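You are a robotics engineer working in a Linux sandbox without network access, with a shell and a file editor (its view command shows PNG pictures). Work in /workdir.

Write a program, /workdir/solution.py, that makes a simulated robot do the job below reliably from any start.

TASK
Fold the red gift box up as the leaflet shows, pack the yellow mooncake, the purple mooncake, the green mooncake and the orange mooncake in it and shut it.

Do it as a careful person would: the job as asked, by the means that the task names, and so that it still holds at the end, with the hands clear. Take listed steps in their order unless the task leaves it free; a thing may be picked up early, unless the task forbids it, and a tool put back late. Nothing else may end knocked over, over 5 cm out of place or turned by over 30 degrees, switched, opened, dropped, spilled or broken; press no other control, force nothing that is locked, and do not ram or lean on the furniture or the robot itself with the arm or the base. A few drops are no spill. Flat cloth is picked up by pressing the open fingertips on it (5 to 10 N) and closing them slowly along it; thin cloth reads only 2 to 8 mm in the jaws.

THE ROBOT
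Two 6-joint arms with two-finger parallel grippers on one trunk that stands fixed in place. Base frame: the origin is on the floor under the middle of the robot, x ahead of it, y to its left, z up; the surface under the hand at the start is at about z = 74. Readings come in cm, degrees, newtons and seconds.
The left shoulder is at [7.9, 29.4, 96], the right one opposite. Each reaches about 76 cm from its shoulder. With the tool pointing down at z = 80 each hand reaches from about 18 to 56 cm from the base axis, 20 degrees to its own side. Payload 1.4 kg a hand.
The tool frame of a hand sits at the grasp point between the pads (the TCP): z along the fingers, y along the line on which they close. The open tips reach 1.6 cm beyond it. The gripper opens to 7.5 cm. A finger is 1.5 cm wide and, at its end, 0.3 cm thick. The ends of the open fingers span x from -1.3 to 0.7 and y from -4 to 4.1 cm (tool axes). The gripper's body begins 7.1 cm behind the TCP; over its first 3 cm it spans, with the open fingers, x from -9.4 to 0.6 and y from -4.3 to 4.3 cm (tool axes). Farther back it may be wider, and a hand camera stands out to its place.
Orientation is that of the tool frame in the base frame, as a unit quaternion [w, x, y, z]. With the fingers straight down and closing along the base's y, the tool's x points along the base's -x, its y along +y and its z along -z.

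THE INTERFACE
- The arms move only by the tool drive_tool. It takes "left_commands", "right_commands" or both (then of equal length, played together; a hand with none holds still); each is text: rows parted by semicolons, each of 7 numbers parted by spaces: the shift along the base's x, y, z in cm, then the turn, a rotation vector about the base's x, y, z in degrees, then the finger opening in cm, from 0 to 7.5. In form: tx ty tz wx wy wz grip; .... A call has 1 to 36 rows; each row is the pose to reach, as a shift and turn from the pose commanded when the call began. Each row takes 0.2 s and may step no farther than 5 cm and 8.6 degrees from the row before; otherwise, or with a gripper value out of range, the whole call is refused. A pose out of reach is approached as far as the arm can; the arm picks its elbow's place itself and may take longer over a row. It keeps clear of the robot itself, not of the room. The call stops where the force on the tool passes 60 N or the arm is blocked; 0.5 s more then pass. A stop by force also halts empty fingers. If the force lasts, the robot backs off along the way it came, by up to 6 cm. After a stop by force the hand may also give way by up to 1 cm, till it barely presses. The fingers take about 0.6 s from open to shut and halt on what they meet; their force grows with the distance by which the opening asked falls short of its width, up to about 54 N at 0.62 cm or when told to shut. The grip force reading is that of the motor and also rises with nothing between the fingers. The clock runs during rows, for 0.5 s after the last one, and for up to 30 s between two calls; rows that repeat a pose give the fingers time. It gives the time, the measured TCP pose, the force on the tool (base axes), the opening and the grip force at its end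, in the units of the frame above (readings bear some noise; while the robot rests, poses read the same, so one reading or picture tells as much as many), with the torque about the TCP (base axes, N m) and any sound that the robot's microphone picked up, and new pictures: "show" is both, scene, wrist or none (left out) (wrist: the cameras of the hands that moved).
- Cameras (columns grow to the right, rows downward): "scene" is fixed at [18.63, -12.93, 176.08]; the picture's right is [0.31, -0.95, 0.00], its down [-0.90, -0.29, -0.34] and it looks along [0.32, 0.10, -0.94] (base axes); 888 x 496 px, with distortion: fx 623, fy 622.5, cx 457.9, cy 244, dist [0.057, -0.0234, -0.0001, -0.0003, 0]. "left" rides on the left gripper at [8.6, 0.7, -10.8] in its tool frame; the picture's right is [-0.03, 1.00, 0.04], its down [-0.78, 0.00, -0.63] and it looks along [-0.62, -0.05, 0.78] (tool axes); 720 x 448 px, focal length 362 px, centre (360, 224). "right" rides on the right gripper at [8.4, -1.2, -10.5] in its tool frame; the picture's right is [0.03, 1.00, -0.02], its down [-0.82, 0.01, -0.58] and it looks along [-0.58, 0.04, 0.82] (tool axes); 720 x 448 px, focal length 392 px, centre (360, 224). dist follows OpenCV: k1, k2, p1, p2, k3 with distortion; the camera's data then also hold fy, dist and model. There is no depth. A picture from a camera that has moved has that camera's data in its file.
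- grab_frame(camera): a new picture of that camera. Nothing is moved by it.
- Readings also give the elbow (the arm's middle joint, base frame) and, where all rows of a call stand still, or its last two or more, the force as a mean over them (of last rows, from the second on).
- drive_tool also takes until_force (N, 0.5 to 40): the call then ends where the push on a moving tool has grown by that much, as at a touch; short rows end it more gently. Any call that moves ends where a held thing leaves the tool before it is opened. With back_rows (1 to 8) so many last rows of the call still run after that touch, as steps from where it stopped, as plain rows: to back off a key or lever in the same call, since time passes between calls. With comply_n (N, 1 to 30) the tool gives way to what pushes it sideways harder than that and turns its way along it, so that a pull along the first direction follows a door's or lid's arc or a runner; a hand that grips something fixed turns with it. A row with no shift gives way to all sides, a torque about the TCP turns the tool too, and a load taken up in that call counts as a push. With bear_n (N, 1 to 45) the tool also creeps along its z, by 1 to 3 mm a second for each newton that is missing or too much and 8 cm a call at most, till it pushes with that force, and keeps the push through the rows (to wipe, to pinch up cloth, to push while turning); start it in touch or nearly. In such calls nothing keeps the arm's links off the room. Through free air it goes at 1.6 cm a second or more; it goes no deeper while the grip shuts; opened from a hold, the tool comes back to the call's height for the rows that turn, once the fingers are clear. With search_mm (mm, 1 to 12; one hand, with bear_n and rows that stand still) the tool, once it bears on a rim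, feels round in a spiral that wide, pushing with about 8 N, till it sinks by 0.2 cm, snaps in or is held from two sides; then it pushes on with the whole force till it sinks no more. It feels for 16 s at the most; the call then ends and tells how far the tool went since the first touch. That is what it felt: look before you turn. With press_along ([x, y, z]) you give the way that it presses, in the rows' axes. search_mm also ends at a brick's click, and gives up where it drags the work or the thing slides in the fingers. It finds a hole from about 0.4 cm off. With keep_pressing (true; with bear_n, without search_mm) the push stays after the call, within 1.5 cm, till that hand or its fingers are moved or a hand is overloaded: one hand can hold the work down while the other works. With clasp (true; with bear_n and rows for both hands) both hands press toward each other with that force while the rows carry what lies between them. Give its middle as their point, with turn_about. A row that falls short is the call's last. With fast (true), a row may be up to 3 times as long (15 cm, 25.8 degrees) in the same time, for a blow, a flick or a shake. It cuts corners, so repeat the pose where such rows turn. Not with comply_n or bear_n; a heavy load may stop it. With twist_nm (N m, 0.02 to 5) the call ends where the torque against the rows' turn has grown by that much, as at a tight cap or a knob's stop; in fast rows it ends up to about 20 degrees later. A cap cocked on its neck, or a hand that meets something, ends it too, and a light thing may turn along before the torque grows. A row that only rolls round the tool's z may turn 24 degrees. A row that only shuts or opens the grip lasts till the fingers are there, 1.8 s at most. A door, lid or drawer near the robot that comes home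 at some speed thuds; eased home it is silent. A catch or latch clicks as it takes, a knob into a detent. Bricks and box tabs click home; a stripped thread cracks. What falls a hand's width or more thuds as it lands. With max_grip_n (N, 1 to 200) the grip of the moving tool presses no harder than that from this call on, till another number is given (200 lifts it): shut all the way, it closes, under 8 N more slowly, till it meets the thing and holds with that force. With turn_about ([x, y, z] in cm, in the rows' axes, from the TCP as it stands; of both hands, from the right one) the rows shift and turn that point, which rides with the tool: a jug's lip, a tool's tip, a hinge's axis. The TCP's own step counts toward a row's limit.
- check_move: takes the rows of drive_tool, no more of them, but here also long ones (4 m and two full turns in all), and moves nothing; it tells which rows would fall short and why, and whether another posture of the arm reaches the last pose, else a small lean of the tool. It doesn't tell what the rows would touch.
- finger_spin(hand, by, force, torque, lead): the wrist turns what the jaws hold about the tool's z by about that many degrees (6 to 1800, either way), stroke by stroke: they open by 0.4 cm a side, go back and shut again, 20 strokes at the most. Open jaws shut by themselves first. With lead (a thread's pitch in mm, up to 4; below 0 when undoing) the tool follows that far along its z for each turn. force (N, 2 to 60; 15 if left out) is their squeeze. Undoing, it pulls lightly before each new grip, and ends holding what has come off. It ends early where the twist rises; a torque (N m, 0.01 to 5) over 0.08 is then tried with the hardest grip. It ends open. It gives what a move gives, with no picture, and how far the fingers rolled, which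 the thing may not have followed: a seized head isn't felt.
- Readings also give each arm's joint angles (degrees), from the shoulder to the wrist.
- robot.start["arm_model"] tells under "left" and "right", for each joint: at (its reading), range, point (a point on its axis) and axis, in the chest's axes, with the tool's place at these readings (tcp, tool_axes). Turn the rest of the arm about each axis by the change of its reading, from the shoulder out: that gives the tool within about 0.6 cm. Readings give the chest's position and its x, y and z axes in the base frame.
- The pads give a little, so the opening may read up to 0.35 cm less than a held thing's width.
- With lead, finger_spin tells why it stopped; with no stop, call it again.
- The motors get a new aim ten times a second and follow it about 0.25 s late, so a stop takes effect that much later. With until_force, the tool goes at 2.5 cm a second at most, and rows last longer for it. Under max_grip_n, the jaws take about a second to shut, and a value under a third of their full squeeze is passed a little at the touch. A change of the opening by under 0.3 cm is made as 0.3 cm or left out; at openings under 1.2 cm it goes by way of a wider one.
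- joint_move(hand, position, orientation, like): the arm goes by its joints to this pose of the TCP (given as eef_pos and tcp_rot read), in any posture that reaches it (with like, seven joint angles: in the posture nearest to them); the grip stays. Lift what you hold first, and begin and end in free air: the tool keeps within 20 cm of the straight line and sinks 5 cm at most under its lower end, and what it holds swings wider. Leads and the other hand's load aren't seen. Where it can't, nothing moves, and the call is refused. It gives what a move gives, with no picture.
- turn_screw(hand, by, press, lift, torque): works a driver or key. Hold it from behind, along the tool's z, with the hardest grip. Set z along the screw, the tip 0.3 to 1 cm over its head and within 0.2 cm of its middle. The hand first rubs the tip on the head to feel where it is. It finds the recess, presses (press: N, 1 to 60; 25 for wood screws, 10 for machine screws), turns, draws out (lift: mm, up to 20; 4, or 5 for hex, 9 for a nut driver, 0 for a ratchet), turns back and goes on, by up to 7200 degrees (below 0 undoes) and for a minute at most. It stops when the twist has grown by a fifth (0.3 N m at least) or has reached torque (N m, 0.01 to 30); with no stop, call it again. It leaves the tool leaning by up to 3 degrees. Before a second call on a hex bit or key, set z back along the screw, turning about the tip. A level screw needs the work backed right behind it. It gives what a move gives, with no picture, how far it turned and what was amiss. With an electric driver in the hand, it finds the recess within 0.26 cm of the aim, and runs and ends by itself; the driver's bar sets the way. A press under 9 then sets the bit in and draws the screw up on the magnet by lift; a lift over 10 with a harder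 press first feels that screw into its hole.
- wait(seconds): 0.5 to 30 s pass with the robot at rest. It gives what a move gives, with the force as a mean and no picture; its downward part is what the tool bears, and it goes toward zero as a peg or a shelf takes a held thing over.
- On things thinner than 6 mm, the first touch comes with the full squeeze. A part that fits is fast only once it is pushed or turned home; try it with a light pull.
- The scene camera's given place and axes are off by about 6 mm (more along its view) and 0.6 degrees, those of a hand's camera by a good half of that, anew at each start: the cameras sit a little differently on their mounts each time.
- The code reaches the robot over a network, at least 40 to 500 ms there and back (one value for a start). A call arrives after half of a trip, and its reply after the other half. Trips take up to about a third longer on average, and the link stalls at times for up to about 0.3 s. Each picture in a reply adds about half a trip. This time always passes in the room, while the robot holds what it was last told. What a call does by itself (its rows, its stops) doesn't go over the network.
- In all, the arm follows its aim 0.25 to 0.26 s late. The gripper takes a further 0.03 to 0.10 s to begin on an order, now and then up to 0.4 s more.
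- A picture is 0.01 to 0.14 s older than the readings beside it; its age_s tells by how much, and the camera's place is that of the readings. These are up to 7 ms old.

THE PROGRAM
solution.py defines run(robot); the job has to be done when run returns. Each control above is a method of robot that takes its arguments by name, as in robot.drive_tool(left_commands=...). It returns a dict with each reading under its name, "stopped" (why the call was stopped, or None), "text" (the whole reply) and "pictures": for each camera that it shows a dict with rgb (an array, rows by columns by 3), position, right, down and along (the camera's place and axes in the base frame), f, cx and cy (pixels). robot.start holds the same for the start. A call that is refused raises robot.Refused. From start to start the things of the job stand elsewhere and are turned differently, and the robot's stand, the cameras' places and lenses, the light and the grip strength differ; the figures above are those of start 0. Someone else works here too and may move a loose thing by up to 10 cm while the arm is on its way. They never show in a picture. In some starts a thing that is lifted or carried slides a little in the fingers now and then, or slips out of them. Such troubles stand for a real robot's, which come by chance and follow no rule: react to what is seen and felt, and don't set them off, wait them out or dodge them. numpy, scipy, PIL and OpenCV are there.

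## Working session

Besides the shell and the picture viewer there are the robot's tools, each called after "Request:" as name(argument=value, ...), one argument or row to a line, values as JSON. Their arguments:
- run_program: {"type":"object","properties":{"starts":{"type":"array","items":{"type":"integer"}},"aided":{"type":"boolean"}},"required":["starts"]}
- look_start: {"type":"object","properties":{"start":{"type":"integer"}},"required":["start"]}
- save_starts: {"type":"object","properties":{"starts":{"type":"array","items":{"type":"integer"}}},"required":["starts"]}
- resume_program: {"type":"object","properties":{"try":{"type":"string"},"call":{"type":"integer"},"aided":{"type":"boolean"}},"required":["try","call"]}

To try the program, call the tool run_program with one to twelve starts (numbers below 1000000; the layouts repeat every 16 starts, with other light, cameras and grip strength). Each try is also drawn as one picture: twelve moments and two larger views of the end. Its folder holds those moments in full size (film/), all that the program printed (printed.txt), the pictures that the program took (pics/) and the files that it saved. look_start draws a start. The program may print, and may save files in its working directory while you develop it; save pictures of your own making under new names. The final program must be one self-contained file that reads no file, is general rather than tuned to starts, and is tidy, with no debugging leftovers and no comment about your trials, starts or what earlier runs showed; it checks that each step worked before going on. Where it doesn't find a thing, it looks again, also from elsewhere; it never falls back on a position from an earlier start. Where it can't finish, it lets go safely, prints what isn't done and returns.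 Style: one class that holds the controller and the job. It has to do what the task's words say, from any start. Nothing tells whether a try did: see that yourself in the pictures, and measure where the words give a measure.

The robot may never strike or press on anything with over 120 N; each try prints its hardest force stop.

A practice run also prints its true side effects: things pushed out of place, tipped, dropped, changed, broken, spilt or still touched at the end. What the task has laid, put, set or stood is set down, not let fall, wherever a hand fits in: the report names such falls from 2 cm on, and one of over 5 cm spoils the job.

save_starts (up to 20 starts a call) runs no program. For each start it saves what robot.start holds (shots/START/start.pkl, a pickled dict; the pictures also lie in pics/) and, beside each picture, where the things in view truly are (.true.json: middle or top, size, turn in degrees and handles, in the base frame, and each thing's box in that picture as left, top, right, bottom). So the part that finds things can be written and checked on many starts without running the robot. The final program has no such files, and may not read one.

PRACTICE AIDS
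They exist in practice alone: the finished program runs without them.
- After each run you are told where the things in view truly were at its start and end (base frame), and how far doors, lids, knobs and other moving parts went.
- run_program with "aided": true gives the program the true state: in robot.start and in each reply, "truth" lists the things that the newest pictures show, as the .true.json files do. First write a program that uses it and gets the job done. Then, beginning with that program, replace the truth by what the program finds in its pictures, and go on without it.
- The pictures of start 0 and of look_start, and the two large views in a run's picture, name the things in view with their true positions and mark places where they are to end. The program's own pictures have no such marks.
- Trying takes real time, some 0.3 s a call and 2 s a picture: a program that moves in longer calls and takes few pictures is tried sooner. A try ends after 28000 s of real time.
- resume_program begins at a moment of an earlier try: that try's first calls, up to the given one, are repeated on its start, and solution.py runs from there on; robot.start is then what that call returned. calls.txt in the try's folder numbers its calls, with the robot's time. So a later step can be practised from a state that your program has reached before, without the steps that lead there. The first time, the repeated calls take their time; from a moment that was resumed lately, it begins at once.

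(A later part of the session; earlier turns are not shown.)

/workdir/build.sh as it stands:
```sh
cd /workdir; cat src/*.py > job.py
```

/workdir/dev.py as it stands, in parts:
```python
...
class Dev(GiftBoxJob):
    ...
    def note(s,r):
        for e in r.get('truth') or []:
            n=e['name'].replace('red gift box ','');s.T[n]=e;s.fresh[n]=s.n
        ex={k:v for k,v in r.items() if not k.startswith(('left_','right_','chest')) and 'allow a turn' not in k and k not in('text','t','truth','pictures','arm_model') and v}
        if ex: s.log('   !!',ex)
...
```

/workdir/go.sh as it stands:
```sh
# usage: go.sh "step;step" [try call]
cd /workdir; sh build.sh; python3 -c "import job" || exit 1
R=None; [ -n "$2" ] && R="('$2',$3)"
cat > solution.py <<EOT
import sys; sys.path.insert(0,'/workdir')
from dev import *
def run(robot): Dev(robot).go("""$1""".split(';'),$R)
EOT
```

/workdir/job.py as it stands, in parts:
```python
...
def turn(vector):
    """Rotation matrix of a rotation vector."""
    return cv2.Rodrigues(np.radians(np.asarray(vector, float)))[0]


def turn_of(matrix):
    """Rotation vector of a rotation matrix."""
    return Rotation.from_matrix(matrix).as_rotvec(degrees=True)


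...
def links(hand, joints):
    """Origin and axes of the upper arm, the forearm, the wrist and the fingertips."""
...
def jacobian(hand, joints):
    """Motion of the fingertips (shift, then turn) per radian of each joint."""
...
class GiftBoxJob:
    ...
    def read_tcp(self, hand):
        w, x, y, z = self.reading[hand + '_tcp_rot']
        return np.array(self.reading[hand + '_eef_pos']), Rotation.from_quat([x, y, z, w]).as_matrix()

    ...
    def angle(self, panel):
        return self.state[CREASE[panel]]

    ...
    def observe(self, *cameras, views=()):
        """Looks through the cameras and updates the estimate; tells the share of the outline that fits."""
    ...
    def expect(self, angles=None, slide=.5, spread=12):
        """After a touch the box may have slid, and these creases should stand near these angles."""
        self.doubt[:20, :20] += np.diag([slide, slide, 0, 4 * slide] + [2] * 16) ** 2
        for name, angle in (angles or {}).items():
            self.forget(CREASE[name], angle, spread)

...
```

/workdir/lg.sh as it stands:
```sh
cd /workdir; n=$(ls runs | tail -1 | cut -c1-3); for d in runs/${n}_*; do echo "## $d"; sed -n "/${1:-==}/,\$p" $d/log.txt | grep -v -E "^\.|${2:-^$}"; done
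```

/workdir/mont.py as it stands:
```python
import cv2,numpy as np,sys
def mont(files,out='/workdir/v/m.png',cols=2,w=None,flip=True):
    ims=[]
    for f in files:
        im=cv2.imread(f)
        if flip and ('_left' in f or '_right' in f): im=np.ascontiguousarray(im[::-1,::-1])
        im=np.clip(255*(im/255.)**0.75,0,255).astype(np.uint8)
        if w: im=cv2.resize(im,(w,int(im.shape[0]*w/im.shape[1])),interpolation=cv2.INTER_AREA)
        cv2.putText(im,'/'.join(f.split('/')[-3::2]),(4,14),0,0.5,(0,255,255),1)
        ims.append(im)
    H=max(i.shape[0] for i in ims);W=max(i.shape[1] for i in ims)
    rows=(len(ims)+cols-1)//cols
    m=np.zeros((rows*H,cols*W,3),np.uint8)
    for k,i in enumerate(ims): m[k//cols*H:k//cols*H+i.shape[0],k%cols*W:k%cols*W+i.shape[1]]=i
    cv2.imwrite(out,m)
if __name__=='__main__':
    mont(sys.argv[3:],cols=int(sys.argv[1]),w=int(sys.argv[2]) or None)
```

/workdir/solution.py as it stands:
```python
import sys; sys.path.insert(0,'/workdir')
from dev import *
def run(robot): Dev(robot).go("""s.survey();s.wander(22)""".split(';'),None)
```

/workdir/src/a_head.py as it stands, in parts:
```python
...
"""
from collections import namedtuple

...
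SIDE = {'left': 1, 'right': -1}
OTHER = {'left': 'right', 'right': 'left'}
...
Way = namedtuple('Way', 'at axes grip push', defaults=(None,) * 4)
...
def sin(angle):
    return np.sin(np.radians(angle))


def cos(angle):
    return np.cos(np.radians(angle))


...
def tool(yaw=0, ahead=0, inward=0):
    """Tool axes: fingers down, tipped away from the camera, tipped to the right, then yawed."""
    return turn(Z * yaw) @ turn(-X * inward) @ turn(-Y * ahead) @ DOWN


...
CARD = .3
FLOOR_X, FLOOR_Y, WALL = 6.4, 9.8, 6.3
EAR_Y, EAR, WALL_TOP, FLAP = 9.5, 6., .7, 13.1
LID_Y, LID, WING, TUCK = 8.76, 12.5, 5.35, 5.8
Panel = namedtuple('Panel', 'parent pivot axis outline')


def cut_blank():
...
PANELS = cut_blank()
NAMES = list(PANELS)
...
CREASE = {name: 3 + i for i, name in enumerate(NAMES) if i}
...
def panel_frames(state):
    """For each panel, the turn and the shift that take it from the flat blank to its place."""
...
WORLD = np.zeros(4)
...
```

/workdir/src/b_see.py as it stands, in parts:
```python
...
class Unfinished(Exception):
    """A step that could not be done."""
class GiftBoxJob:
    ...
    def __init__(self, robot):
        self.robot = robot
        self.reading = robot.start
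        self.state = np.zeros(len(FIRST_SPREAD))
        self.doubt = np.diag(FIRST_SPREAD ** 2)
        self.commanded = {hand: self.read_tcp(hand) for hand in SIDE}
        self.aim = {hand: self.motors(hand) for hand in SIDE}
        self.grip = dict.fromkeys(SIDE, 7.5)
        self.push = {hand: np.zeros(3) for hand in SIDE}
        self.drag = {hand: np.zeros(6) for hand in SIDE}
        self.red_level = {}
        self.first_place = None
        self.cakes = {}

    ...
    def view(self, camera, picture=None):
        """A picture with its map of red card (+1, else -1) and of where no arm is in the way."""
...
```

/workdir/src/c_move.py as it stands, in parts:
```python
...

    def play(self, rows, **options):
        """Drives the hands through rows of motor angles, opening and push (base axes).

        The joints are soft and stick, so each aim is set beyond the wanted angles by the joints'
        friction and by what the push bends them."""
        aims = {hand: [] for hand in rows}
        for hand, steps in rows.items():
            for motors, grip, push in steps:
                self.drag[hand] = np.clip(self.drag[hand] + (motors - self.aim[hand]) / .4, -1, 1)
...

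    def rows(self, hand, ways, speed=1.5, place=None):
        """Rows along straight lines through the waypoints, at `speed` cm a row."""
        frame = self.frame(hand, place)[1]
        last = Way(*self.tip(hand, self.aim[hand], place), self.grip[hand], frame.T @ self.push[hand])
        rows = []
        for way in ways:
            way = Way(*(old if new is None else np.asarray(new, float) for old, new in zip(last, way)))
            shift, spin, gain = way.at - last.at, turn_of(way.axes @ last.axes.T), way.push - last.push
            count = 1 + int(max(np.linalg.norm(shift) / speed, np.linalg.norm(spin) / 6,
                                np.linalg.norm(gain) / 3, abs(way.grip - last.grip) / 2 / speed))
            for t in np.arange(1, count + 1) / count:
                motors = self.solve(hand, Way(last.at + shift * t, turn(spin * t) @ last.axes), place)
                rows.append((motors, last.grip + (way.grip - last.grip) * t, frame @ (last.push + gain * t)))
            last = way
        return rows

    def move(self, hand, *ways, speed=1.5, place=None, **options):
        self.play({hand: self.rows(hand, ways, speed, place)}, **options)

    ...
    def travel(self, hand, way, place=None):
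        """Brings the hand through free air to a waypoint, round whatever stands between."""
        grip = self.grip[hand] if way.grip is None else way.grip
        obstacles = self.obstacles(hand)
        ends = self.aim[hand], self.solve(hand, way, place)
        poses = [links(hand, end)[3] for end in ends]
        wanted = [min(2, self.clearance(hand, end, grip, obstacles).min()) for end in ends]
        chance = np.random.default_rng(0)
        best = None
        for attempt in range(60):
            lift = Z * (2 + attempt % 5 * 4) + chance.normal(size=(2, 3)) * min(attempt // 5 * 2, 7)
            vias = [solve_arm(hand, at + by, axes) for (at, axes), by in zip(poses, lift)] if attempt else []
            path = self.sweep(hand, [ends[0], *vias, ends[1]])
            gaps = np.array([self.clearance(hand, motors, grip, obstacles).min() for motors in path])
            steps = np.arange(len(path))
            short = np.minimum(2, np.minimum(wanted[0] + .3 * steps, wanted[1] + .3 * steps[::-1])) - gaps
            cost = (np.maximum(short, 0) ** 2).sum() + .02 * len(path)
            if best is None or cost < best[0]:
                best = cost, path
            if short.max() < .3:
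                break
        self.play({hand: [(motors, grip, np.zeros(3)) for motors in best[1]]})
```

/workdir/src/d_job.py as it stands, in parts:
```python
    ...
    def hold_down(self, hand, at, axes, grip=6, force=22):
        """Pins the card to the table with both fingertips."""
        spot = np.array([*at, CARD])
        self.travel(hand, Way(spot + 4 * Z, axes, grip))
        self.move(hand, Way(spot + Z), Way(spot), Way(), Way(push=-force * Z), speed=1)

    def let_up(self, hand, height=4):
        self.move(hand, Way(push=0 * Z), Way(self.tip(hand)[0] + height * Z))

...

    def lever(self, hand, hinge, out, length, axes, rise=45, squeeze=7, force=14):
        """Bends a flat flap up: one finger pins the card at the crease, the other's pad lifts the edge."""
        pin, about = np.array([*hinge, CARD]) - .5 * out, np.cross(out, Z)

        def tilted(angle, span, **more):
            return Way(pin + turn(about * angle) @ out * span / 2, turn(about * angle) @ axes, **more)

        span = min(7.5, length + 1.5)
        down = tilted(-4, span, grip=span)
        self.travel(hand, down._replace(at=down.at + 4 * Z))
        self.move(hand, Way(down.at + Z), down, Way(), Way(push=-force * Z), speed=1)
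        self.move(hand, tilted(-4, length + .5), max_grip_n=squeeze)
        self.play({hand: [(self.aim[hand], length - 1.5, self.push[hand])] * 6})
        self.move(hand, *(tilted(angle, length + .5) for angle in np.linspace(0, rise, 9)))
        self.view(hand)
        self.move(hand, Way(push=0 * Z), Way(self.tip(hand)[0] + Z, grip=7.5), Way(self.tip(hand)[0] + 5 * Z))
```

```bash
cd /workdir && python3 - <<'E'
s=open('src/c_move.py').read()
a=s.index("    def play(self");b=s.index("    def rows(self")
s=s[:a]+'''    def command(self, hand, motors, push):
        """The pose to ask for: beyond the wanted one by what the soft joints stick, sag and bend."""
        slope = jacobian(hand, motors)
        friction = np.array([.3, .3 + .024 * np.linalg.norm(slope[:2, 0]), .9, 1.05, .85, 1])
        bent = np.degrees(slope[:3].T @ (push + .6 * Z) / 100 / STIFFNESS)
        aim = motors + friction * self.drag[hand] + bent + self.trim[hand]
        tip, axes = links(hand, np.clip(aim, LOWEST - 2, HIGHEST + 2))[3]
        return tip - TCP_TO_TIP * axes[:, 2], axes

    def play(self, rows, **options):
        """Drives the hands through rows of motor angles, opening and push (base axes)."""
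        aims = {hand: [] for hand in rows}
        for hand, steps in rows.items():
            for motors, grip, push in steps:
                self.drag[hand] = np.clip(self.drag[hand] + (motors - self.aim[hand]) / .4, -1, 1)
                self.aim[hand], self.grip[hand], self.push[hand] = motors, grip, push
                aims[hand].append((*self.command(hand, motors, push), grip))
        paths = {hand: [] for hand in rows}
        for i in range(max(map(len, aims.values()))):
            ends = {hand: ((paths[hand] or [self.commanded[hand]])[-1], aims[hand][min(i, len(aims[hand]) - 1)])
                    for hand in rows}
            count = 1 + int(max(max(np.linalg.norm(b[0] - a[0]) / 4.8, np.linalg.norm(turn_of(b[1] @ a[1].T)) / 8.4)
                                for a, b in ends.values()))
            for hand, (a, b) in ends.items():
                paths[hand] += [(a[0] + (b[0] - a[0]) * t, turn(turn_of(b[1] @ a[1].T) * t) @ a[1], b[2])
                                for t in np.arange(1, count + 1) / count]
        for i in range(0, max(map(len, paths.values())), 36):
            commands = {}
            for hand, path in paths.items():
                at, axes = self.commanded[hand]
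                commands[hand + '_commands'] = ';'.join(
                    ' '.join(f'{number:.3f}' for number in (*(row[0] - at), *turn_of(row[1] @ axes.T), row[2]))
                    for row in path[i:i + 36])
                self.commanded[hand] = path[i:i + 36][-1][:2]
            self.reading = self.robot.drive_tool(**commands, **options)
            if self.reading['stopped'] or any('out of reach' in key for key in self.reading):
                for hand in rows:
                    self.aim[hand], self.push[hand] = self.motors(hand), np.zeros(3)
                    self.commanded[hand] = self.command(hand, self.aim[hand], self.push[hand])
                    self.adrift.add(hand)
                raise Unfinished('a move ended early')

    def settle(self, hand):
        """Takes up, in free air, what the joints have stayed off their aim."""
        for _ in range(3):
            miss = self.aim[hand] - self.motors(hand)
            if np.linalg.norm(jacobian(hand, self.aim[hand])[:3] @ np.radians(miss)) < .12:
                break
            short, over = miss * self.drag[hand] > .9 * np.abs(miss), np.abs(miss) > .12
            self.trim[hand] += np.clip(miss, -1, 1) * short
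            self.drag[hand] = np.where(over, np.sign(miss), self.drag[hand])
            self.play({hand: [(self.aim[hand], self.grip[hand], self.push[hand])] * 2})

    def regain(self, hand):
        """After a stop the robot's commanded pose is unknown; a move by the joints sets it anew."""
        at, axes = self.command(hand, self.aim[hand], np.zeros(3))
        x, y, z, w = Rotation.from_matrix(axes).as_quat()
        self.reading = self.robot.joint_move(hand=hand, position=at.tolist(), orientation=[w, x, y, z],
                                             like=self.reading[hand + '_joint angles'])
        self.commanded[hand] = at, axes
        self.adrift.discard(hand)

'''+s[b:]
s=s.replace("""        self.play({hand: [(motors, grip, np.zeros(3)) for motors in best[1]]})
""","""        self.trim[hand] = np.zeros(6)
        self.play({hand: [(motors, grip, np.zeros(3)) for motors in best[1]]})
        if hand in self.adrift:
            self.regain(hand)
""")
open('src/c_move.py','w').write(s)
s=open('src/b_see.py').read()
s=s.replace("""        self.red_level = {}
""","""        self.trim = {hand: np.zeros(6) for hand in SIDE}
        self.adrift = set()
        self.red_level = {}
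""",1)
open('src/b_see.py','w').write(s)
s=open('src/d_job.py').read()
s=s[:s.index("    def lever")]
s+='''    def lever(self, hand, hinge, out, length, axes, rise=45, squeeze=7, force=14):
        """Bends a flat flap up: one finger pins the card at the crease, the other's pad lifts the edge."""
        inset = min(1.1, 6.95 - length)
        pin, about = np.array([*hinge, CARD]) - inset * out, np.cross(out, Z)

        def tilted(angle, span, **more):
            return Way(pin + turn(about * angle) @ out * span / 2, turn(about * angle) @ axes, **more)

        span = length + inset
        down = tilted(-2.5, span + .55, grip=span + .55)
        self.travel(hand, down._replace(at=down.at + 4 * Z))
        self.move(hand, Way(down.at + .8 * Z), speed=1)
        self.settle(hand)
        self.move(hand, down, Way(), Way(push=-force * Z), speed=.5)
        self.view(hand)
        self.move(hand, tilted(-2.5, span), max_grip_n=squeeze)
        self.play({hand: [(self.aim[hand], span - 1.5, self.push[hand])] * 6})
        self.view(hand)
        self.move(hand, *(tilted(angle, span) for angle in np.linspace(0, rise, 9)))
        self.view(hand)
        self.move(hand, Way(push=0 * Z), Way(self.tip(hand)[0] + Z, grip=7.5), Way(self.tip(hand)[0] + 5 * Z))
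'''
open('src/d_job.py','w').write(s)
E
sh go.sh "s.adrift.add('left');s.lever('left',(20.3,LID_Y),Y,WING,tool(0,25));s.lever('left',(-6.4,-4),-X,WALL,tool(-90,30),35);s.lever('left',(9,EAR_Y),Y,EAR,tool(0,10))" 017_start0 20
```

```text
(no output)
```

Request:
resume_program(
  try="017_start0",
  call=20,
  aided=true,
)

```text
start 0: the program ran to its end; ended at 98 s after 38 calls; force stops 0; side effects: none; picture: runs/021_start0/film.png
truly, at the start (base frame, cm): red gift box middle [41.1, 4.8, 74.2], turned -88.0 degrees; yellow mooncake middle [48.2, 31.4, 75.2], turned -49.0 degrees; red gift box inside top [41.5, 4.8, 74.3], turned -88.0 degrees; purple mooncake middle [59.1, -26.0, 75.2], turned -62.0 degrees; green mooncake middle [50.6, 41.9, 75.2], turned 158.0 degrees; orange mooncake middle [30.7, -20.9, 75.2], turned 83.0 degrees; red gift box right front ear middle [32.0, -7.8, 74.2], turned to -0.0 degrees (shut 90.0, open 0.0); red gift box front wall middle [31.6, 4.5, 74.2], turned to 0.0 degrees (shut 90.0, open 0.0); red gift box left front ear middle [31.3, 16.9, 74.2], turned to -0.0 degrees (shut 90.0, open 0.0); red gift box left wall top middle [40.6, 21.3, 74.2], turned to 0.0 degrees (shut 90.0, open 0.0); red gift box left outer wall middle [40.7, 17.8, 74.2], turned to 0.0 degrees (shut 90.0, open 0.0); red gift box left inner wall middle [40.5, 24.7, 74.2], turned to 0.0 degrees (shut 90.0, open 0.0); red gift box right outer wall middle [41.5, -8.2, 74.2], turned to 0.0 degrees (shut 90.0, open 0.0); red gift box right wall top middle [41.6, -11.7, 74.2], turned to 0.0 degrees (shut 90.0, open 0.0); red gift box right inner wall middle [41.7, -15.1, 74.2], turned to 0.0 degrees (shut 90.0, open 0.0);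 red gift box left back ear middle [50.1, 17.4, 74.2], turned to 0.0 degrees (shut 90.0, open 0.0)
truly, at the end (base frame, cm): red gift box middle [39.9, 5.7, 74.2], turned -94.0 degrees; yellow mooncake middle [48.2, 31.5, 75.2], turned -48.0 degrees; red gift box inside top [40.3, 5.6, 74.3], turned -94.0 degrees; purple mooncake middle [59.1, -26.0, 75.2], turned -62.0 degrees; green mooncake middle [50.6, 41.9, 75.2], turned 158.0 degrees; orange mooncake middle [30.7, -20.9, 75.2], turned 83.0 degrees; red gift box left back ear middle [50.2, 17.2, 74.9], turned to 13.6 degrees (shut 90.0, open 0.0); red gift box left lid wing middle [59.7, 15.2, 75.0], turned to 19.5 degrees (shut 90.0, open 0.0); red gift box left outer wall middle [40.8, 18.6, 74.2], turned to 0.0 degrees (shut 90.0, open 0.0); red gift box back wall middle [49.5, 5.0, 74.2], turned to -0.0 degrees (shut 90.0, open 0.0); red gift box left wall top middle [41.1, 22.1, 74.2], turned to -0.0 degrees (shut 90.0, open 0.0); red gift box left inner wall middle [41.3, 25.5, 74.2], turned to -0.0 degrees (shut 90.0, open 0.0); red gift box lid middle [58.8, 4.3, 74.2], turned to 0.0 degrees (shut 90.0, open 0.0); red gift box left front ear middle [31.4, 18.6, 74.2], turned to 0.0 degrees (shut 90.0, open 0.0); red gift box tuck flap middle [67.8, 3.7, 74.2], turned to 0.1 degrees (shut 90.0, open 0.0); red gift box front wall middle [30.4, 6.3, 74.2], turned to 0.0 degrees (shut 90.0, open 0.0)
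truly, parts that move: red gift box right front ear turns from 90 (shut) to 0 (open) degrees: -0 at the start, -0 to -0 on the way, 0 at the end; red gift box front wall turns from 90 (shut) to 0 (open) degrees: 0 at the start, 0 to 0 on the way, 0 at the end; red gift box left front ear turns from 90 (shut) to 0 (open) degrees: -0 at the start, -0 to -0 on the way, 0 at the end; red gift box left wall top turns from 90 (shut) to 0 (open) degrees: 0 at the start, 0 to 0 on the way, -0 at the end; red gift box left outer wall turns from 90 (shut) to 0 (open) degrees: 0 at the start, 0 to 0 on the way, 0 at the end; red gift box left inner wall turns from 90 (shut) to 0 (open) degrees: 0 at the start, 0 to 0 on the way, -0 at the end; red gift box right outer wall turns from 90 (shut) to 0 (open) degrees: 0 at the start, 0 to 0 on the way, 0 at the end; red gift box right wall top turns from 90 (shut) to 0 (open) degrees: 0 at the start, 0 to 0 on the way, -0 at the end
```

```bash
cd /workdir && sh lg.sh; python3 mont.py 3 520 $(ls runs/021_start0/pics/*left.png | tail -9)
```

```text
## runs/021_start0
== s.adrift.add('left') from call 20 t 30.5
== s.lever('left',(20.3,LID_Y),Y,WING,tool(0,25)) from call 20 t 30.5
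  23 lever l 20.2,11.0,0.8 e -0.1,-0.2,-0.1 w7.0  
  24 settle l 20.3,11.2,0.9 e 0.0,0.1,-0.0 w7.0  
  25 lever l 20.0,11.1,-0.1 e -0.3,-0.0,-0.2 w7.0  
  27 lever l 19.9,11.0,-0.1 e -0.4,0.1,-0.3 w7.0  
  28 lever l 20.0,11.4,-0.1 e -0.3,0.5,-0.3 w5.3  
  30 lever l 19.9,10.3,1.8 e -0.3,0.4,-0.8 w4.9  LIM3 llw=45
  32 lever l 20.1,10.7,7.3 e 0.1,0.4,0.5 w7.5  LIM3 llw=20
== s.lever('left',(-6.4,-4),-X,WALL,tool(-90,30),35) from call 32 t 51.1
  34 lever l -9.7,-4.1,0.8 e -0.2,-0.1,-0.1 w7.5  
  35 settle l -9.4,-4.0,0.8 e 0.1,0.0,-0.1 w7.5  
  36 settle l -9.3,-4.2,1.2 e 0.2,-0.2,0.2 w7.5  
  37 settle l -9.6,-3.7,0.8 e -0.1,0.3,-0.1 w7.5  
  38 lever l -9.8,-3.6,0.1 e -0.3,0.4,-0.0 w7.5  
  40 lever l -9.7,-3.5,0.1 e -0.5,0.5,-0.1 w7.5  
  41 lever l -9.6,-3.4,0.0 e -0.4,0.6,-0.1 w7.0  
  43 lever l -8.0,-3.5,1.7 e 0.6,0.5,-0.6 w5.3  
  45 lever l -8.0,-3.7,7.2 e 0.0,-0.2,0.4 w7.5  
== s.lever('left',(9,EAR_Y),Y,EAR,tool(0,10)) from call 45 t 74.4
  47 lever l 9.0,12.6,0.9 e 0.0,0.3,-0.1 w7.5  
  48 settle l 8.8,12.4,0.8 e -0.2,0.1,-0.1 w7.5  
  49 settle l 9.4,12.3,1.1 e 0.4,-0.0,0.2 w7.5  
  50 settle l 9.2,12.1,0.9 e 0.2,-0.1,-0.0 w7.5  
  51 lever l 8.9,12.1,-0.2 e -0.1,-0.2,-0.4 w7.5  
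  53 lever l 8.9,12.0,-0.2 e -0.1,-0.0,-0.4 w7.5  
  54 lever l 8.9,12.3,-0.2 e -0.1,0.3,-0.4 w6.2  
  56 lever l 9.1,11.4,1.9 e -0.3,0.5,-0.7 w5.5  LIM34 box(40.2 5.5 74.2 -4 t0) lbe=42
  58 lever l 9.1,11.8,7.0 e 0.1,0.4,0.2 w7.5  LIM34 box(39.9 5.7 74.2 -4 t0) lbe=14
```

View /workdir/v/m.png

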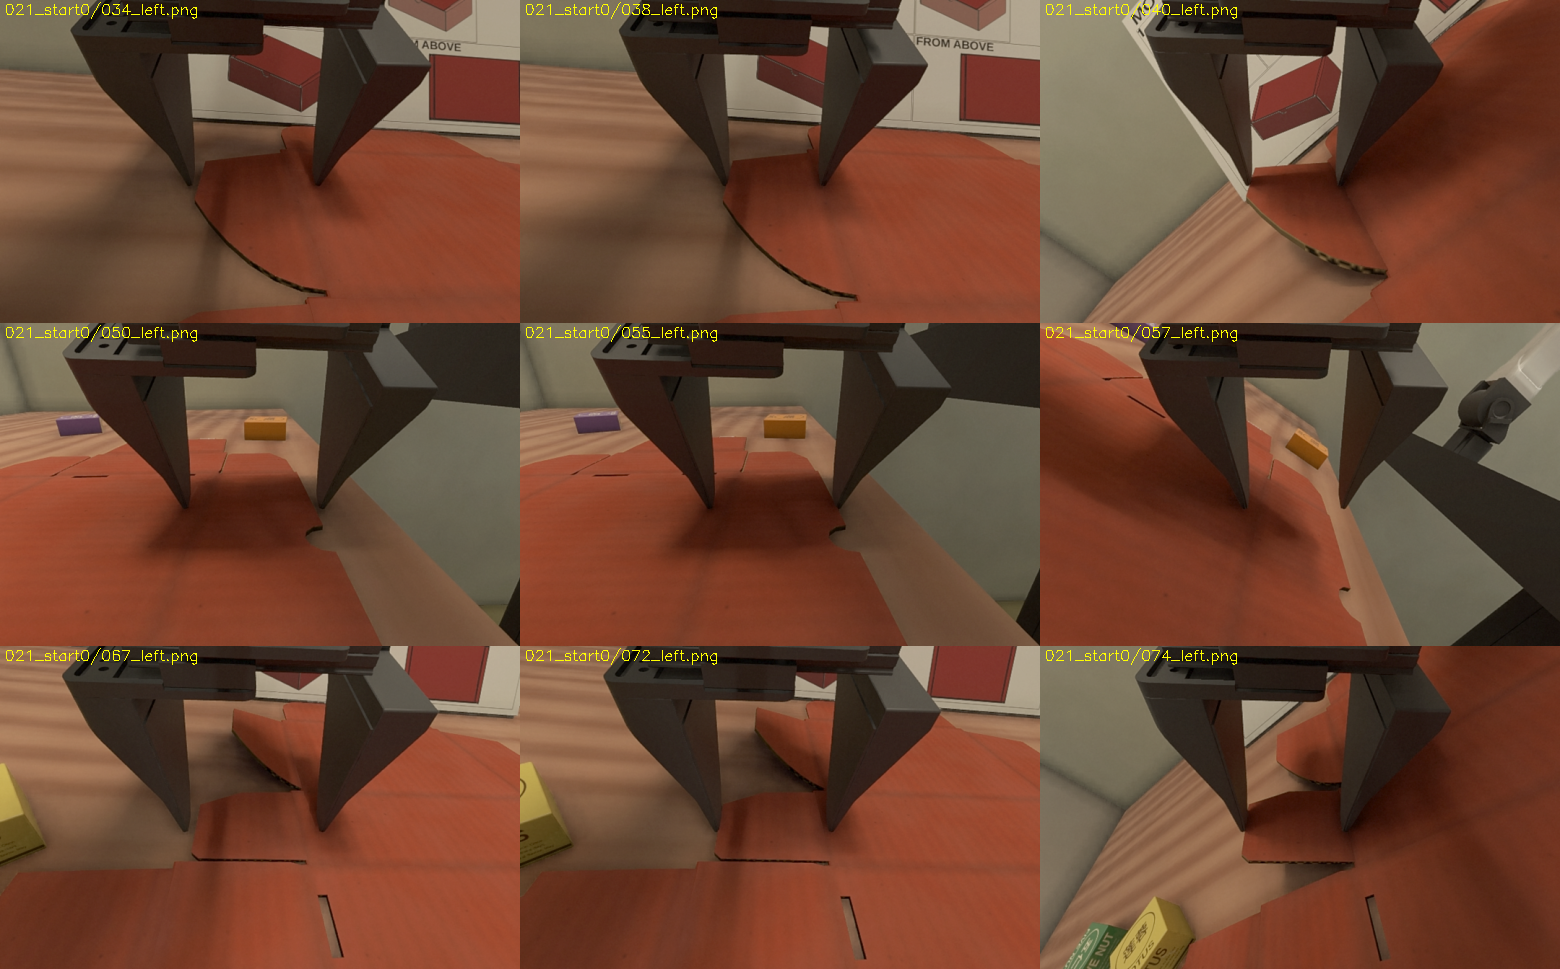

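```bash
cd /workdir && python3 - <<'E'
s=open('src/c_move.py').read()
s=s.replace("""            short, over = miss * self.drag[hand] > .9 * np.abs(miss), np.abs(miss) > .12
            self.trim[hand] += np.clip(miss, -1, 1) * short
            self.drag[hand] = np.where(over, np.sign(miss), self.drag[hand])
            self.play({hand: [(self.aim[hand], self.grip[hand], self.push[hand])] * 2})
""","""            drag = np.where(np.abs(miss) > .12, np.sign(miss), self.drag[hand])
            self.trim[hand] += np.clip(miss, -1, 1) * np.where(drag * self.drag[hand] > .6, .6, -.4)
            self.drag[hand] = np.where(drag * self.drag[hand] > .6, self.drag[hand], .8 * drag)
            self.play({hand: [(self.aim[hand], self.grip[hand], self.push[hand])]})
""").replace("for _ in range(3):\n            miss","for _ in range(4):\n            miss")
open('src/c_move.py','w').write(s)
s=open('src/d_job.py').read()
s=s.replace("""        self.move(hand, *(tilted(angle, span) for angle in np.linspace(0, rise, 9)))
""","""        for part in np.linspace(0, rise, 10).reshape(5, 2):
            self.move(hand, *(tilted(angle, span) for angle in part))
""").replace("        self.view(hand)\n","",2)
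open('src/d_job.py','w').write(s)
E
sh go.sh "s.lever('left',(-6.4,-4),-X,WALL,tool(-90,25),35,10,24);s.expect();s.observe('left');s.lever('left',(-6.4,-5),-X,WALL,tool(-90,15),35,7,24);s.expect();s.observe('left');s.lever('left',(-6.4,-5),-X,WALL,tool(-90,15),35,15,30)" 017_start0 20
```

```text
(no output)
```

Request:
resume_program(
  try="017_start0",
  call=20,
  aided=true,
)

```text
start 0: the program ran to its end; ended at 107 s after 42 calls; force stops 0; side effects: none; picture: runs/022_start0/film.png
truly, at the start (base frame, cm): red gift box middle [41.1, 4.8, 74.2], turned -88.0 degrees; yellow mooncake middle [48.2, 31.4, 75.2], turned -49.0 degrees; red gift box inside top [41.5, 4.8, 74.3], turned -88.0 degrees; purple mooncake middle [59.1, -26.0, 75.2], turned -62.0 degrees; green mooncake middle [50.6, 41.9, 75.2], turned 158.0 degrees; orange mooncake middle [30.7, -20.9, 75.2], turned 83.0 degrees; red gift box right front ear middle [32.0, -7.8, 74.2], turned to -0.0 degrees (shut 90.0, open 0.0); red gift box front wall middle [31.6, 4.5, 74.2], turned to 0.0 degrees (shut 90.0, open 0.0); red gift box left front ear middle [31.3, 16.9, 74.2], turned to -0.0 degrees (shut 90.0, open 0.0); red gift box left wall top middle [40.6, 21.3, 74.2], turned to 0.0 degrees (shut 90.0, open 0.0); red gift box left outer wall middle [40.7, 17.8, 74.2], turned to 0.0 degrees (shut 90.0, open 0.0); red gift box left inner wall middle [40.5, 24.7, 74.2], turned to 0.0 degrees (shut 90.0, open 0.0); red gift box right outer wall middle [41.5, -8.2, 74.2], turned to 0.0 degrees (shut 90.0, open 0.0); red gift box right wall top middle [41.6, -11.7, 74.2], turned to 0.0 degrees (shut 90.0, open 0.0); red gift box right inner wall middle [41.7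, -15.1, 74.2], turned to 0.0 degrees (shut 90.0, open 0.0); red gift box left back ear middle [50.1, 17.4, 74.2], turned to 0.0 degrees (shut 90.0, open 0.0)
truly, at the end (base frame, cm): red gift box middle [41.0, 4.8, 74.2], turned -88.0 degrees; yellow mooncake middle [48.2, 31.4, 75.2], turned -49.0 degrees; purple mooncake middle [59.1, -26.0, 75.2], turned -62.0 degrees; green mooncake middle [50.6, 41.9, 75.2], turned 158.0 degrees; orange mooncake middle [30.7, -20.9, 75.2], turned 83.0 degrees; red gift box front wall middle [31.6, 4.5, 75.0], turned to 15.7 degrees (shut 90.0, open 0.0); red gift box right front ear middle [32.0, -7.8, 75.0], turned to -0.0 degrees (shut 90.0, open 0.0); red gift box right outer wall middle [41.3, -8.2, 74.2], turned to 0.0 degrees (shut 90.0, open 0.0); red gift box right wall top middle [41.4, -11.7, 74.2], turned to -0.0 degrees (shut 90.0, open 0.0); red gift box left front ear middle [31.3, 16.9, 75.0], turned to 0.0 degrees (shut 90.0, open 0.0); red gift box right inner wall middle [41.5, -15.1, 74.2], turned to -0.0 degrees (shut 90.0, open 0.0); red gift box back wall middle [50.5, 5.1, 74.2], turned to -0.0 degrees (shut 90.0, open 0.0); red gift box right back ear middle [50.7, -7.3, 74.2], turned to 0.0 degrees (shut 90.0, open 0.0); red gift box left outer wall middle [40.6, 17.8, 74.2], turned to 0.1 degrees (shut 90.0, open 0.0); red gift box left back ear middle [50.1, 17.4, 74.2], turned to 0.0 degrees (shut 90.0, open 0.0); red gift box left inner wall middle [40.4, 24.7, 74.2], turned to -0.0 degrees (shut 90.0, open 0.0)
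truly, parts that move: red gift box right front ear turns from 90 (shut) to 0 (open) degrees: -0 at the start, -0 to -0 on the way, -0 at the end; red gift box front wall turns from 90 (shut) to 0 (open) degrees: 0 at the start, 0 to 36.5 on the way, 15.7 at the end; red gift box left front ear turns from 90 (shut) to 0 (open) degrees: -0 at the start, -0 to -0 on the way, 0 at the end; red gift box left wall top turns from 90 (shut) to 0 (open) degrees: 0 at the start, 0 to 0 on the way, -0 at the end; red gift box left outer wall turns from 90 (shut) to 0 (open) degrees: 0 at the start, 0 to 0.1 on the way, 0.1 at the end; red gift box left inner wall turns from 90 (shut) to 0 (open) degrees: 0 at the start, 0 to 0 on the way, -0 at the end; red gift box right outer wall turns from 90 (shut) to 0 (open) degrees: 0 at the start, 0 to 0 on the way, 0 at the end; red gift box right wall top turns from 90 (shut) to 0 (open) degrees: 0 at the start, 0 to 0 on the way, -0 at the end
```

```bash
cd /workdir && sh lg.sh
```

```text
## runs/022_start0
== s.lever('left',(-6.4,-4),-X,WALL,tool(-90,25),35,10,24) from call 20 t 30.5
  22 lever l -9.8,-4.0,0.8 e -0.3,-0.0,-0.2 w7.5  
  23 settle l -9.6,-3.9,0.8 e -0.1,0.1,-0.1 w7.5  
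  24 settle l -9.6,-3.9,0.7 e -0.1,0.1,-0.2 w7.5  
  25 settle l -9.6,-3.9,0.9 e -0.1,0.1,-0.1 w7.5  
  26 settle l -9.4,-4.1,1.0 e 0.1,-0.1,0.1 w7.5  
  27 lever l -10.0,-3.9,-0.3 e -0.5,0.1,-0.4 w7.5  
  28 lever l -9.8,-3.9,-0.3 e -0.5,0.1,-0.5 w7.5  
  29 lever l -9.8,-3.8,-0.3 e -0.5,0.2,-0.5 w7.4  
  30 lever l -9.5,-3.9,0.2 e -0.2,0.1,-0.4 w7.3  fw=5
  31 lever l -9.1,-4.0,0.7 e 0.0,0.0,-0.3 w7.1  fw=0
  32 lever l -8.2,-4.0,0.9 e 0.8,0.0,-0.5 w5.6  
  33 lever l -8.0,-4.0,1.3 e 0.8,-0.0,-0.6 w5.6  
  34 lever l -7.7,-4.0,1.5 e 0.9,0.0,-0.8 w5.6  
  36 lever l -7.6,-4.3,7.0 e 0.2,-0.3,0.4 w7.5  
== s.expect() from call 36 t 58.3
== s.observe('left') from call 36 t 58.3
  37 OBS l 0.86 -0.1,-0.5,-0.2,-0.4 0.0s
== s.lever('left',(-6.4,-5),-X,WALL,tool(-90,15),35,7,24) from call 37 t 58.3
  39 lever l -9.6,-5.0,0.8 e -0.1,0.0,-0.1 w7.5  
  40 lever l -10.1,-4.7,-0.2 e -0.6,0.3,-0.4 w7.5  
  41 lever l -9.9,-4.7,-0.3 e -0.7,0.3,-0.4 w7.5  
  42 lever l -9.8,-4.7,-0.3 e -0.6,0.3,-0.4 w7.2  
  43 lever l -8.9,-4.7,0.0 e 0.3,0.3,-0.5 w5.6  
  44 lever l -8.7,-4.8,0.4 e 0.5,0.2,-0.6 w5.6  
  45 lever l -8.4,-4.7,0.8 e 0.6,0.3,-0.6 w5.5  
  46 lever l -8.2,-4.7,1.2 e 0.7,0.3,-0.7 w5.5  
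  47 lever l -7.9,-4.7,1.5 e 0.7,0.3,-0.8 w5.5  
  49 lever l -8.0,-5.1,6.6 e -0.1,-0.4,0.1 w7.5  
== s.expect() from call 49 t 81.6
== s.observe('left') from call 49 t 81.6
  50 OBS l 0.88 -0.1,-0.6,-0.2,-0.4 0.0s
== s.lever('left',(-6.4,-5),-X,WALL,tool(-90,15),35,15,30) from call 50 t 81.6
  52 lever l -9.4,-5.0,1.0 e 0.1,0.0,0.0 w7.5  
  53 lever l -10.1,-4.4,-0.7 e -0.6,0.6,-0.8 w7.4  
  54 lever l -10.1,-4.3,-0.7 e -0.9,0.7,-0.9 w7.4  
  55 lever l -10.2,-4.2,-0.7 e -0.9,0.8,-0.9 w6.6  
  56 lever l -10.0,-4.3,-0.4 e -0.8,0.7,-0.9 w6.5  fw=6
  57 lever l -9.7,-4.4,0.1 e -0.6,0.6,-0.9 w6.5  fw=14
  58 lever l -9.3,-4.6,0.8 e -0.2,0.4,-0.7 w6.5  fw=22
  59 lever l -9.1,-4.6,1.3 e -0.2,0.4,-0.6 w6.3  fw=30
  60 lever l -8.9,-4.6,1.6 e -0.3,0.4,-0.7 w5.9  fw=36
  62 lever l -9.2,-4.8,6.8 e -0.3,-0.1,0.2 w7.5  fw=16
```

```bash
cd /workdir && python3 - <<'E'
s=open('src/d_job.py').read()
s=s[:s.index("    def pry")]
s+='''    def lever(self, hand, hinge, out, length, axes, rise=45, squeeze=10):
        """Bends a flat flap up: one finger pins the card at the crease, the other's pad lifts the edge."""
        inset = min(1.1, 6.95 - length)
        pin, about = np.array([*hinge, CARD]) - inset * out, np.cross(out, Z)

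        def tilted(angle, span, **more):
            return Way(pin + turn(about * angle) @ out * span / 2, turn(about * angle) @ axes, **more)

        span = length + inset
        down = tilted(-2.5, span + .55, grip=span + .55)
        self.travel(hand, down._replace(at=down.at + 4 * Z))
        self.move(hand, Way(down.at + .8 * Z), speed=1)
        self.settle(hand)
        self.move(hand, down, Way(), Way(push=-2 * squeeze * Z), tilted(-2.5, span), speed=.5)
        self.squeeze(hand, squeeze, span - 1.5)
        self.move(hand, *(tilted(angle, span) for angle in np.linspace(0, rise, 9)))
        self.move(hand, Way(push=0 * Z), Way(self.tip(hand)[0] + Z, grip=7.5), Way(self.tip(hand)[0] + 5 * Z))

    def squeeze(self, hand, force, opening=0):
        self.play({hand: [(self.aim[hand], opening, self.push[hand])] * 5}, max_grip_n=force)

    def against(self, hand, panel, spot, angle, axes, gap=0, others=()):
        """The waypoint at which the shut fingertips hold a panel at an angle, from a spot on its outside."""
        state = np.r_[WORLD, self.state[4:20]]
        for name, value in {**dict(others), panel: angle}.items():
            state[CREASE[name]] = value
        mirror = np.array([1, SIDE[hand], 1])
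        spin, shift = (part[NAMES.index(panel)] for part in panel_frames(state))
        spot = np.array([*spot, 0]) * mirror
        inward = spin[:, 2] * mirror
        corner = axes @ (np.tanh(3 * inward @ axes) * (.6, .4, 0))
        arm = np.cross(PANELS[panel].axis, spot - PANELS[panel].pivot)[2]
        length = np.ptp(PANELS[panel].outline @ PANELS[panel].axis[:2])
        strain = np.clip(angle - max(self.angle(panel), set_after(angle)), 0, None) * (gap <= 0)
        return Way((spin @ spot + shift) * mirror - corner - gap * inward, axes, 0,
                   SPRING * length * strain / arm * inward)

    @staticmethod
    def on_ear(wall, ear, up, out, slant, grip):
        """The waypoint with the jaws astride a back ear, for these angles of the wall and of the ear."""
        rise, face = turn(-Y * wall)[:, ::2].T
        spoke, across = cos(ear) * Y + sin(ear) * face, sin(ear) * Y - cos(ear) * face
        along = -cos(slant) * spoke - sin(slant) * rise
        at = (FLOOR_X, EAR_Y, CARD / 2) + up * rise + out * spoke - across * (grip - CARD) / 2
        return Way(at, np.array([np.cross(across, along), across, along]).T, grip)

    def lift_back_wall(self, hand):
        """Lifts the back wall from the table by one of its ears."""
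        helper, ear = OTHER[hand], hand + ' back ear'
        self.lever(hand, (9, EAR_Y), Y, EAR, tool(0, 25))
        self.expect({ear: 18})
        self.observe(hand, 'scene')
        self.hold_down(helper, (0, 2), tool(-45, 28))
        under = self.on_ear(0, 37, 2.6, 0, -8, 2.5)
        self.travel(hand, under._replace(at=under.at + 8 * Y + 3 * Z))
        self.move(hand, Way(under.at + 7.5 * Y + .4 * Z), Way(under.at + 5 * Y + .4 * Z),
                  self.on_ear(0, 40, 3, 4, -8, 2.5), self.on_ear(0, 50, 4.2, 2.4, -8, 1.5), speed=.7)
        self.move(hand, self.on_ear(0, 50, 4.2, 2.4, -8, .3))
        self.squeeze(hand, 18)
        self.move(hand, *(self.on_ear(85 * t, 50, 4.2 - .7 * t, 2.4, -8 + 43 * t, 0)._replace(push=4 * t * turn(-Y * 85 * t)[:, 2])
                          for t in np.linspace(0, 1, 10)), speed=.5)
        at, axes = self.tip(hand)
        self.move(hand, Way(grip=3, push=0 * Z), Way(at - 7 * axes[:, 2]))
        self.expect({ear: 30, 'back wall': 30})
        self.observe(hand, helper, 'scene')
        self.let_up(helper)

    def crease_back_wall(self, hand):
        """Folds the back wall right over, so that it springs back to upright."""
        helper, axes = OTHER[hand], tool(0, 0, 55)
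        self.hold_down(helper, (-2.5, 0), tool(0, 30, 35), 0)
        self.travel(hand, Way((12.5, 17, 4), axes, 0))
        self.move(hand, Way((12.5, 15, .8)), Way((12.3, 7.3, .8)))
        for part in ((40, 50, 60), (75, 90), (105, 118)):
            self.move(hand, *(self.against(hand, 'back wall', (11.2, 7.3), angle, axes) for angle in part), speed=.7)
        self.view('scene')
        self.move(hand, Way(push=(-2, 0, -7)))
        self.let_up(helper, 1.5)
        self.move(helper, Way((-6, 20, 4)), Way((-6, 28, 12)))
        for part in ((130, 145), (160, 172)):
            self.move(hand, *(self.against(hand, 'back wall', (11.2, 7.3), angle, tool(0, 0, 55 - (angle - 120) / 3))._replace(push=-9 * Z) for angle in part), speed=.7)
        self.view('scene')
        self.move(hand, *(self.against(hand, 'back wall', (11.2, 7.3), angle, axes, .3) for angle in (150, 125, 100, 70)), Way((11, 18, 6)))
        self.expect({'back wall': 85, hand + ' back ear': 30})
        self.observe(hand, helper, 'scene')
'''
open('src/d_job.py','w').write(s)
s=open('src/a_head.py').read()
s=s.replace('''Panel = namedtuple('Panel', 'parent pivot axis outline')

''','''SPRING = .022       # N cm for each cm of a crease and each degree beyond its angle of rest
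Panel = namedtuple('Panel', 'parent pivot axis outline')


def set_after(angle):
    """The angle to which a crease springs back from this one."""
    return .57 * (angle - 12)

''')
open('src/a_head.py','w').write(s)
E
sh go.sh "s.lift_back_wall('left');s.crease_back_wall('left')" 017_start0 20
```

```text
(no output)
```

Request:
resume_program(
  try="017_start0",
  call=20,
  aided=true,
)

```text
start 0: the program ran to its end; ended at 50 s after 8 calls; force stops 0; side effects: moon box left back ear is still touched; picture: runs/023_start0/film.png
truly, at the start (base frame, cm): red gift box middle [41.1, 4.8, 74.2], turned -88.0 degrees; yellow mooncake middle [48.2, 31.4, 75.2], turned -49.0 degrees; red gift box inside top [41.5, 4.8, 74.3], turned -88.0 degrees; purple mooncake middle [59.1, -26.0, 75.2], turned -62.0 degrees; green mooncake middle [50.6, 41.9, 75.2], turned 158.0 degrees; orange mooncake middle [30.7, -20.9, 75.2], turned 83.0 degrees; red gift box right front ear middle [32.0, -7.8, 74.2], turned to -0.0 degrees (shut 90.0, open 0.0); red gift box front wall middle [31.6, 4.5, 74.2], turned to 0.0 degrees (shut 90.0, open 0.0); red gift box left front ear middle [31.3, 16.9, 74.2], turned to -0.0 degrees (shut 90.0, open 0.0); red gift box left wall top middle [40.6, 21.3, 74.2], turned to 0.0 degrees (shut 90.0, open 0.0); red gift box left outer wall middle [40.7, 17.8, 74.2], turned to 0.0 degrees (shut 90.0, open 0.0); red gift box left inner wall middle [40.5, 24.7, 74.2], turned to 0.0 degrees (shut 90.0, open 0.0); red gift box right outer wall middle [41.5, -8.2, 74.2], turned to 0.0 degrees (shut 90.0, open 0.0); red gift box right wall top middle [41.6, -11.7, 74.2], turned to 0.0 degrees (shut 90.0, open 0.0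); red gift box right inner wall middle [41.7, -15.1, 74.2], turned to 0.0 degrees (shut 90.0, open 0.0); red gift box left back ear middle [50.1, 17.4, 74.2], turned to 0.0 degrees (shut 90.0, open 0.0)
truly, at the end (base frame, cm): red gift box middle [41.1, 4.9, 74.2], turned -88.0 degrees; yellow mooncake middle [48.2, 31.4, 75.2], turned -49.0 degrees; red gift box inside top [41.5, 4.9, 74.3], turned -88.0 degrees; purple mooncake middle [59.1, -26.0, 75.2], turned -62.0 degrees; green mooncake middle [50.6, 41.9, 75.2], turned 158.0 degrees; orange mooncake middle [30.7, -20.9, 75.2], turned 83.0 degrees; red gift box left back ear middle [50.2, 16.6, 76.3], turned to 48.3 degrees (shut 90.0, open 0.0); red gift box left outer wall middle [40.7, 17.9, 74.2], turned to 0.1 degrees (shut 90.0, open 0.0); red gift box left wall top middle [40.6, 21.4, 74.2], turned to -0.0 degrees (shut 90.0, open 0.0); red gift box back wall middle [50.6, 5.2, 74.2], turned to -0.0 degrees (shut 90.0, open 0.0); red gift box left lid wing middle [59.8, 16.5, 74.2], turned to 0.1 degrees (shut 90.0, open 0.0); red gift box left inner wall middle [40.5, 24.8, 74.2], turned to -0.0 degrees (shut 90.0, open 0.0); red gift box lid middle [60.0, 5.4, 74.2], turned to 0.0 degrees (shut 90.0, open 0.0); red gift box left front ear middle [31.3, 17.0, 74.2], turned to 0.0 degrees (shut 90.0, open 0.0); red gift box front wall middle [31.6, 4.6, 74.2], turned to -0.0 degrees (shut 90.0, open 0.0); red gift box tuck flap middle [69.0, 5.7, 74.2], turned to -0.0 degrees (shut 90.0, open 0.0)
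truly, parts that move: red gift box right front ear turns from 90 (shut) to 0 (open) degrees: -0 at the start, -0 to -0 on the way, -0 at the end; red gift box front wall turns from 90 (shut) to 0 (open) degrees: 0 at the start, 0 to 0 on the way, -0 at the end; red gift box left front ear turns from 90 (shut) to 0 (open) degrees: -0 at the start, -0 to -0 on the way, 0 at the end; red gift box left wall top turns from 90 (shut) to 0 (open) degrees: 0 at the start, 0 to 0 on the way, -0 at the end; red gift box left outer wall turns from 90 (shut) to 0 (open) degrees: 0 at the start, 0 to 0.1 on the way, 0.1 at the end; red gift box left inner wall turns from 90 (shut) to 0 (open) degrees: 0 at the start, 0 to 0 on the way, -0 at the end; red gift box right outer wall turns from 90 (shut) to 0 (open) degrees: 0 at the start, 0 to 0 on the way, 0 at the end; red gift box right wall top turns from 90 (shut) to 0 (open) degrees: 0 at the start, 0 to 0 on the way, 0 at the end
```

```bash
cd /workdir && sh lg.sh == settle
```

```text
## runs/023_start0
== s.lift_back_wall('left') from call 20 t 30.5
  22 lever l 8.9,12.3,0.8 e -0.1,0.0,-0.1 w7.5  
  25 lever l 8.5,12.2,-0.2 e -0.5,0.2,-0.4 w7.5  
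  26 squeeze l 8.5,12.1,-0.2 e -0.5,0.1,-0.3 w6.8  
  27 lever l 8.6,11.2,1.9 e -0.4,0.2,-0.8 w5.6  lbe=47
   !! {'stopped': 'stopped in row 4 (left hand): the held thing left the tool; the commanded pose is now the measured one', 'stopped in row 4 (left hand)': 'the held thing left the tool; the commanded pose is now the measured one'}
  28 lever l 8.7,11.6,2.6 e 0.0,0.0,0.0 w5.4  
EXC Unfinished('a move ended early') [('lift_back_wall', 833), ('lever', 800), ('move', 708), ('play', 41), ('play', 669)]
```

```bash
cd /workdir && python3 - <<'E'
s=open('src/c_move.py').read()
a=s.index("        for i in range(0, max(map(len, paths.values())), 36):");b=s.index("    def settle")
s=s[:a]+'''        done = stops = 0
        while done < max(map(len, paths.values())):
            commands = {}
            for hand, path in paths.items():
                at, axes = self.commanded[hand]
                commands[hand + '_commands'] = ';'.join(
                    ' '.join(f'{number:.3f}' for number in (*(row[0] - at), *turn_of(row[1] @ axes.T), row[2]))
                    for row in path[done:done + 36])
                self.commanded[hand] = path[done:done + 36][-1][:2]
            self.reading = self.robot.drive_tool(**commands, **options)
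            why = self.reading['stopped'] or ' '.join(str(self.reading[key]) for key in self.reading if 'out of reach' in key)
            if not why:
                done += 36
                continue
            self.adrift.update(rows)
            self.commanded.update({hand: self.read_tcp(hand) for hand in rows})
            row, stops = re.search(r'row (\\d+)', why), stops + 1
            if not row or stops > 6 or self.reading['stopped'] and 'left the tool' not in why:
                for hand in rows:
                    self.aim[hand], self.push[hand] = self.motors(hand), np.zeros(3)
                raise Unfinished(why)
            done += int(row[1])

'''+s[b:]
open('src/c_move.py','w').write(s)
s=open('src/a_head.py').read()
s=s.replace('from collections','import re\nfrom collections')
open('src/a_head.py','w').write(s)
s=open('src/d_job.py').read()
s=s.replace("self.move(hand, Way(push=0 * Z), Way(self.tip(hand)[0] + Z, grip=7.5), Way(self.tip(hand)[0] + 5 * Z))",
"self.play({hand: [(self.aim[hand], span, -2 * Z)] * 2})\n        self.move(hand, Way(self.tip(hand)[0] + Z, grip=7.5, push=0 * Z), Way(self.tip(hand)[0] + 5 * Z))")
open('src/d_job.py','w').write(s)
s=open('dev.py').read()
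s=s.replace("('left_','right_','chest')","('left_','right_','chest','stopped in')")
open('dev.py','w').write(s)
E
sh go.sh "s.lift_back_wall('left');s.crease_back_wall('left')" 017_start0 20
```

```text
(no output)
```

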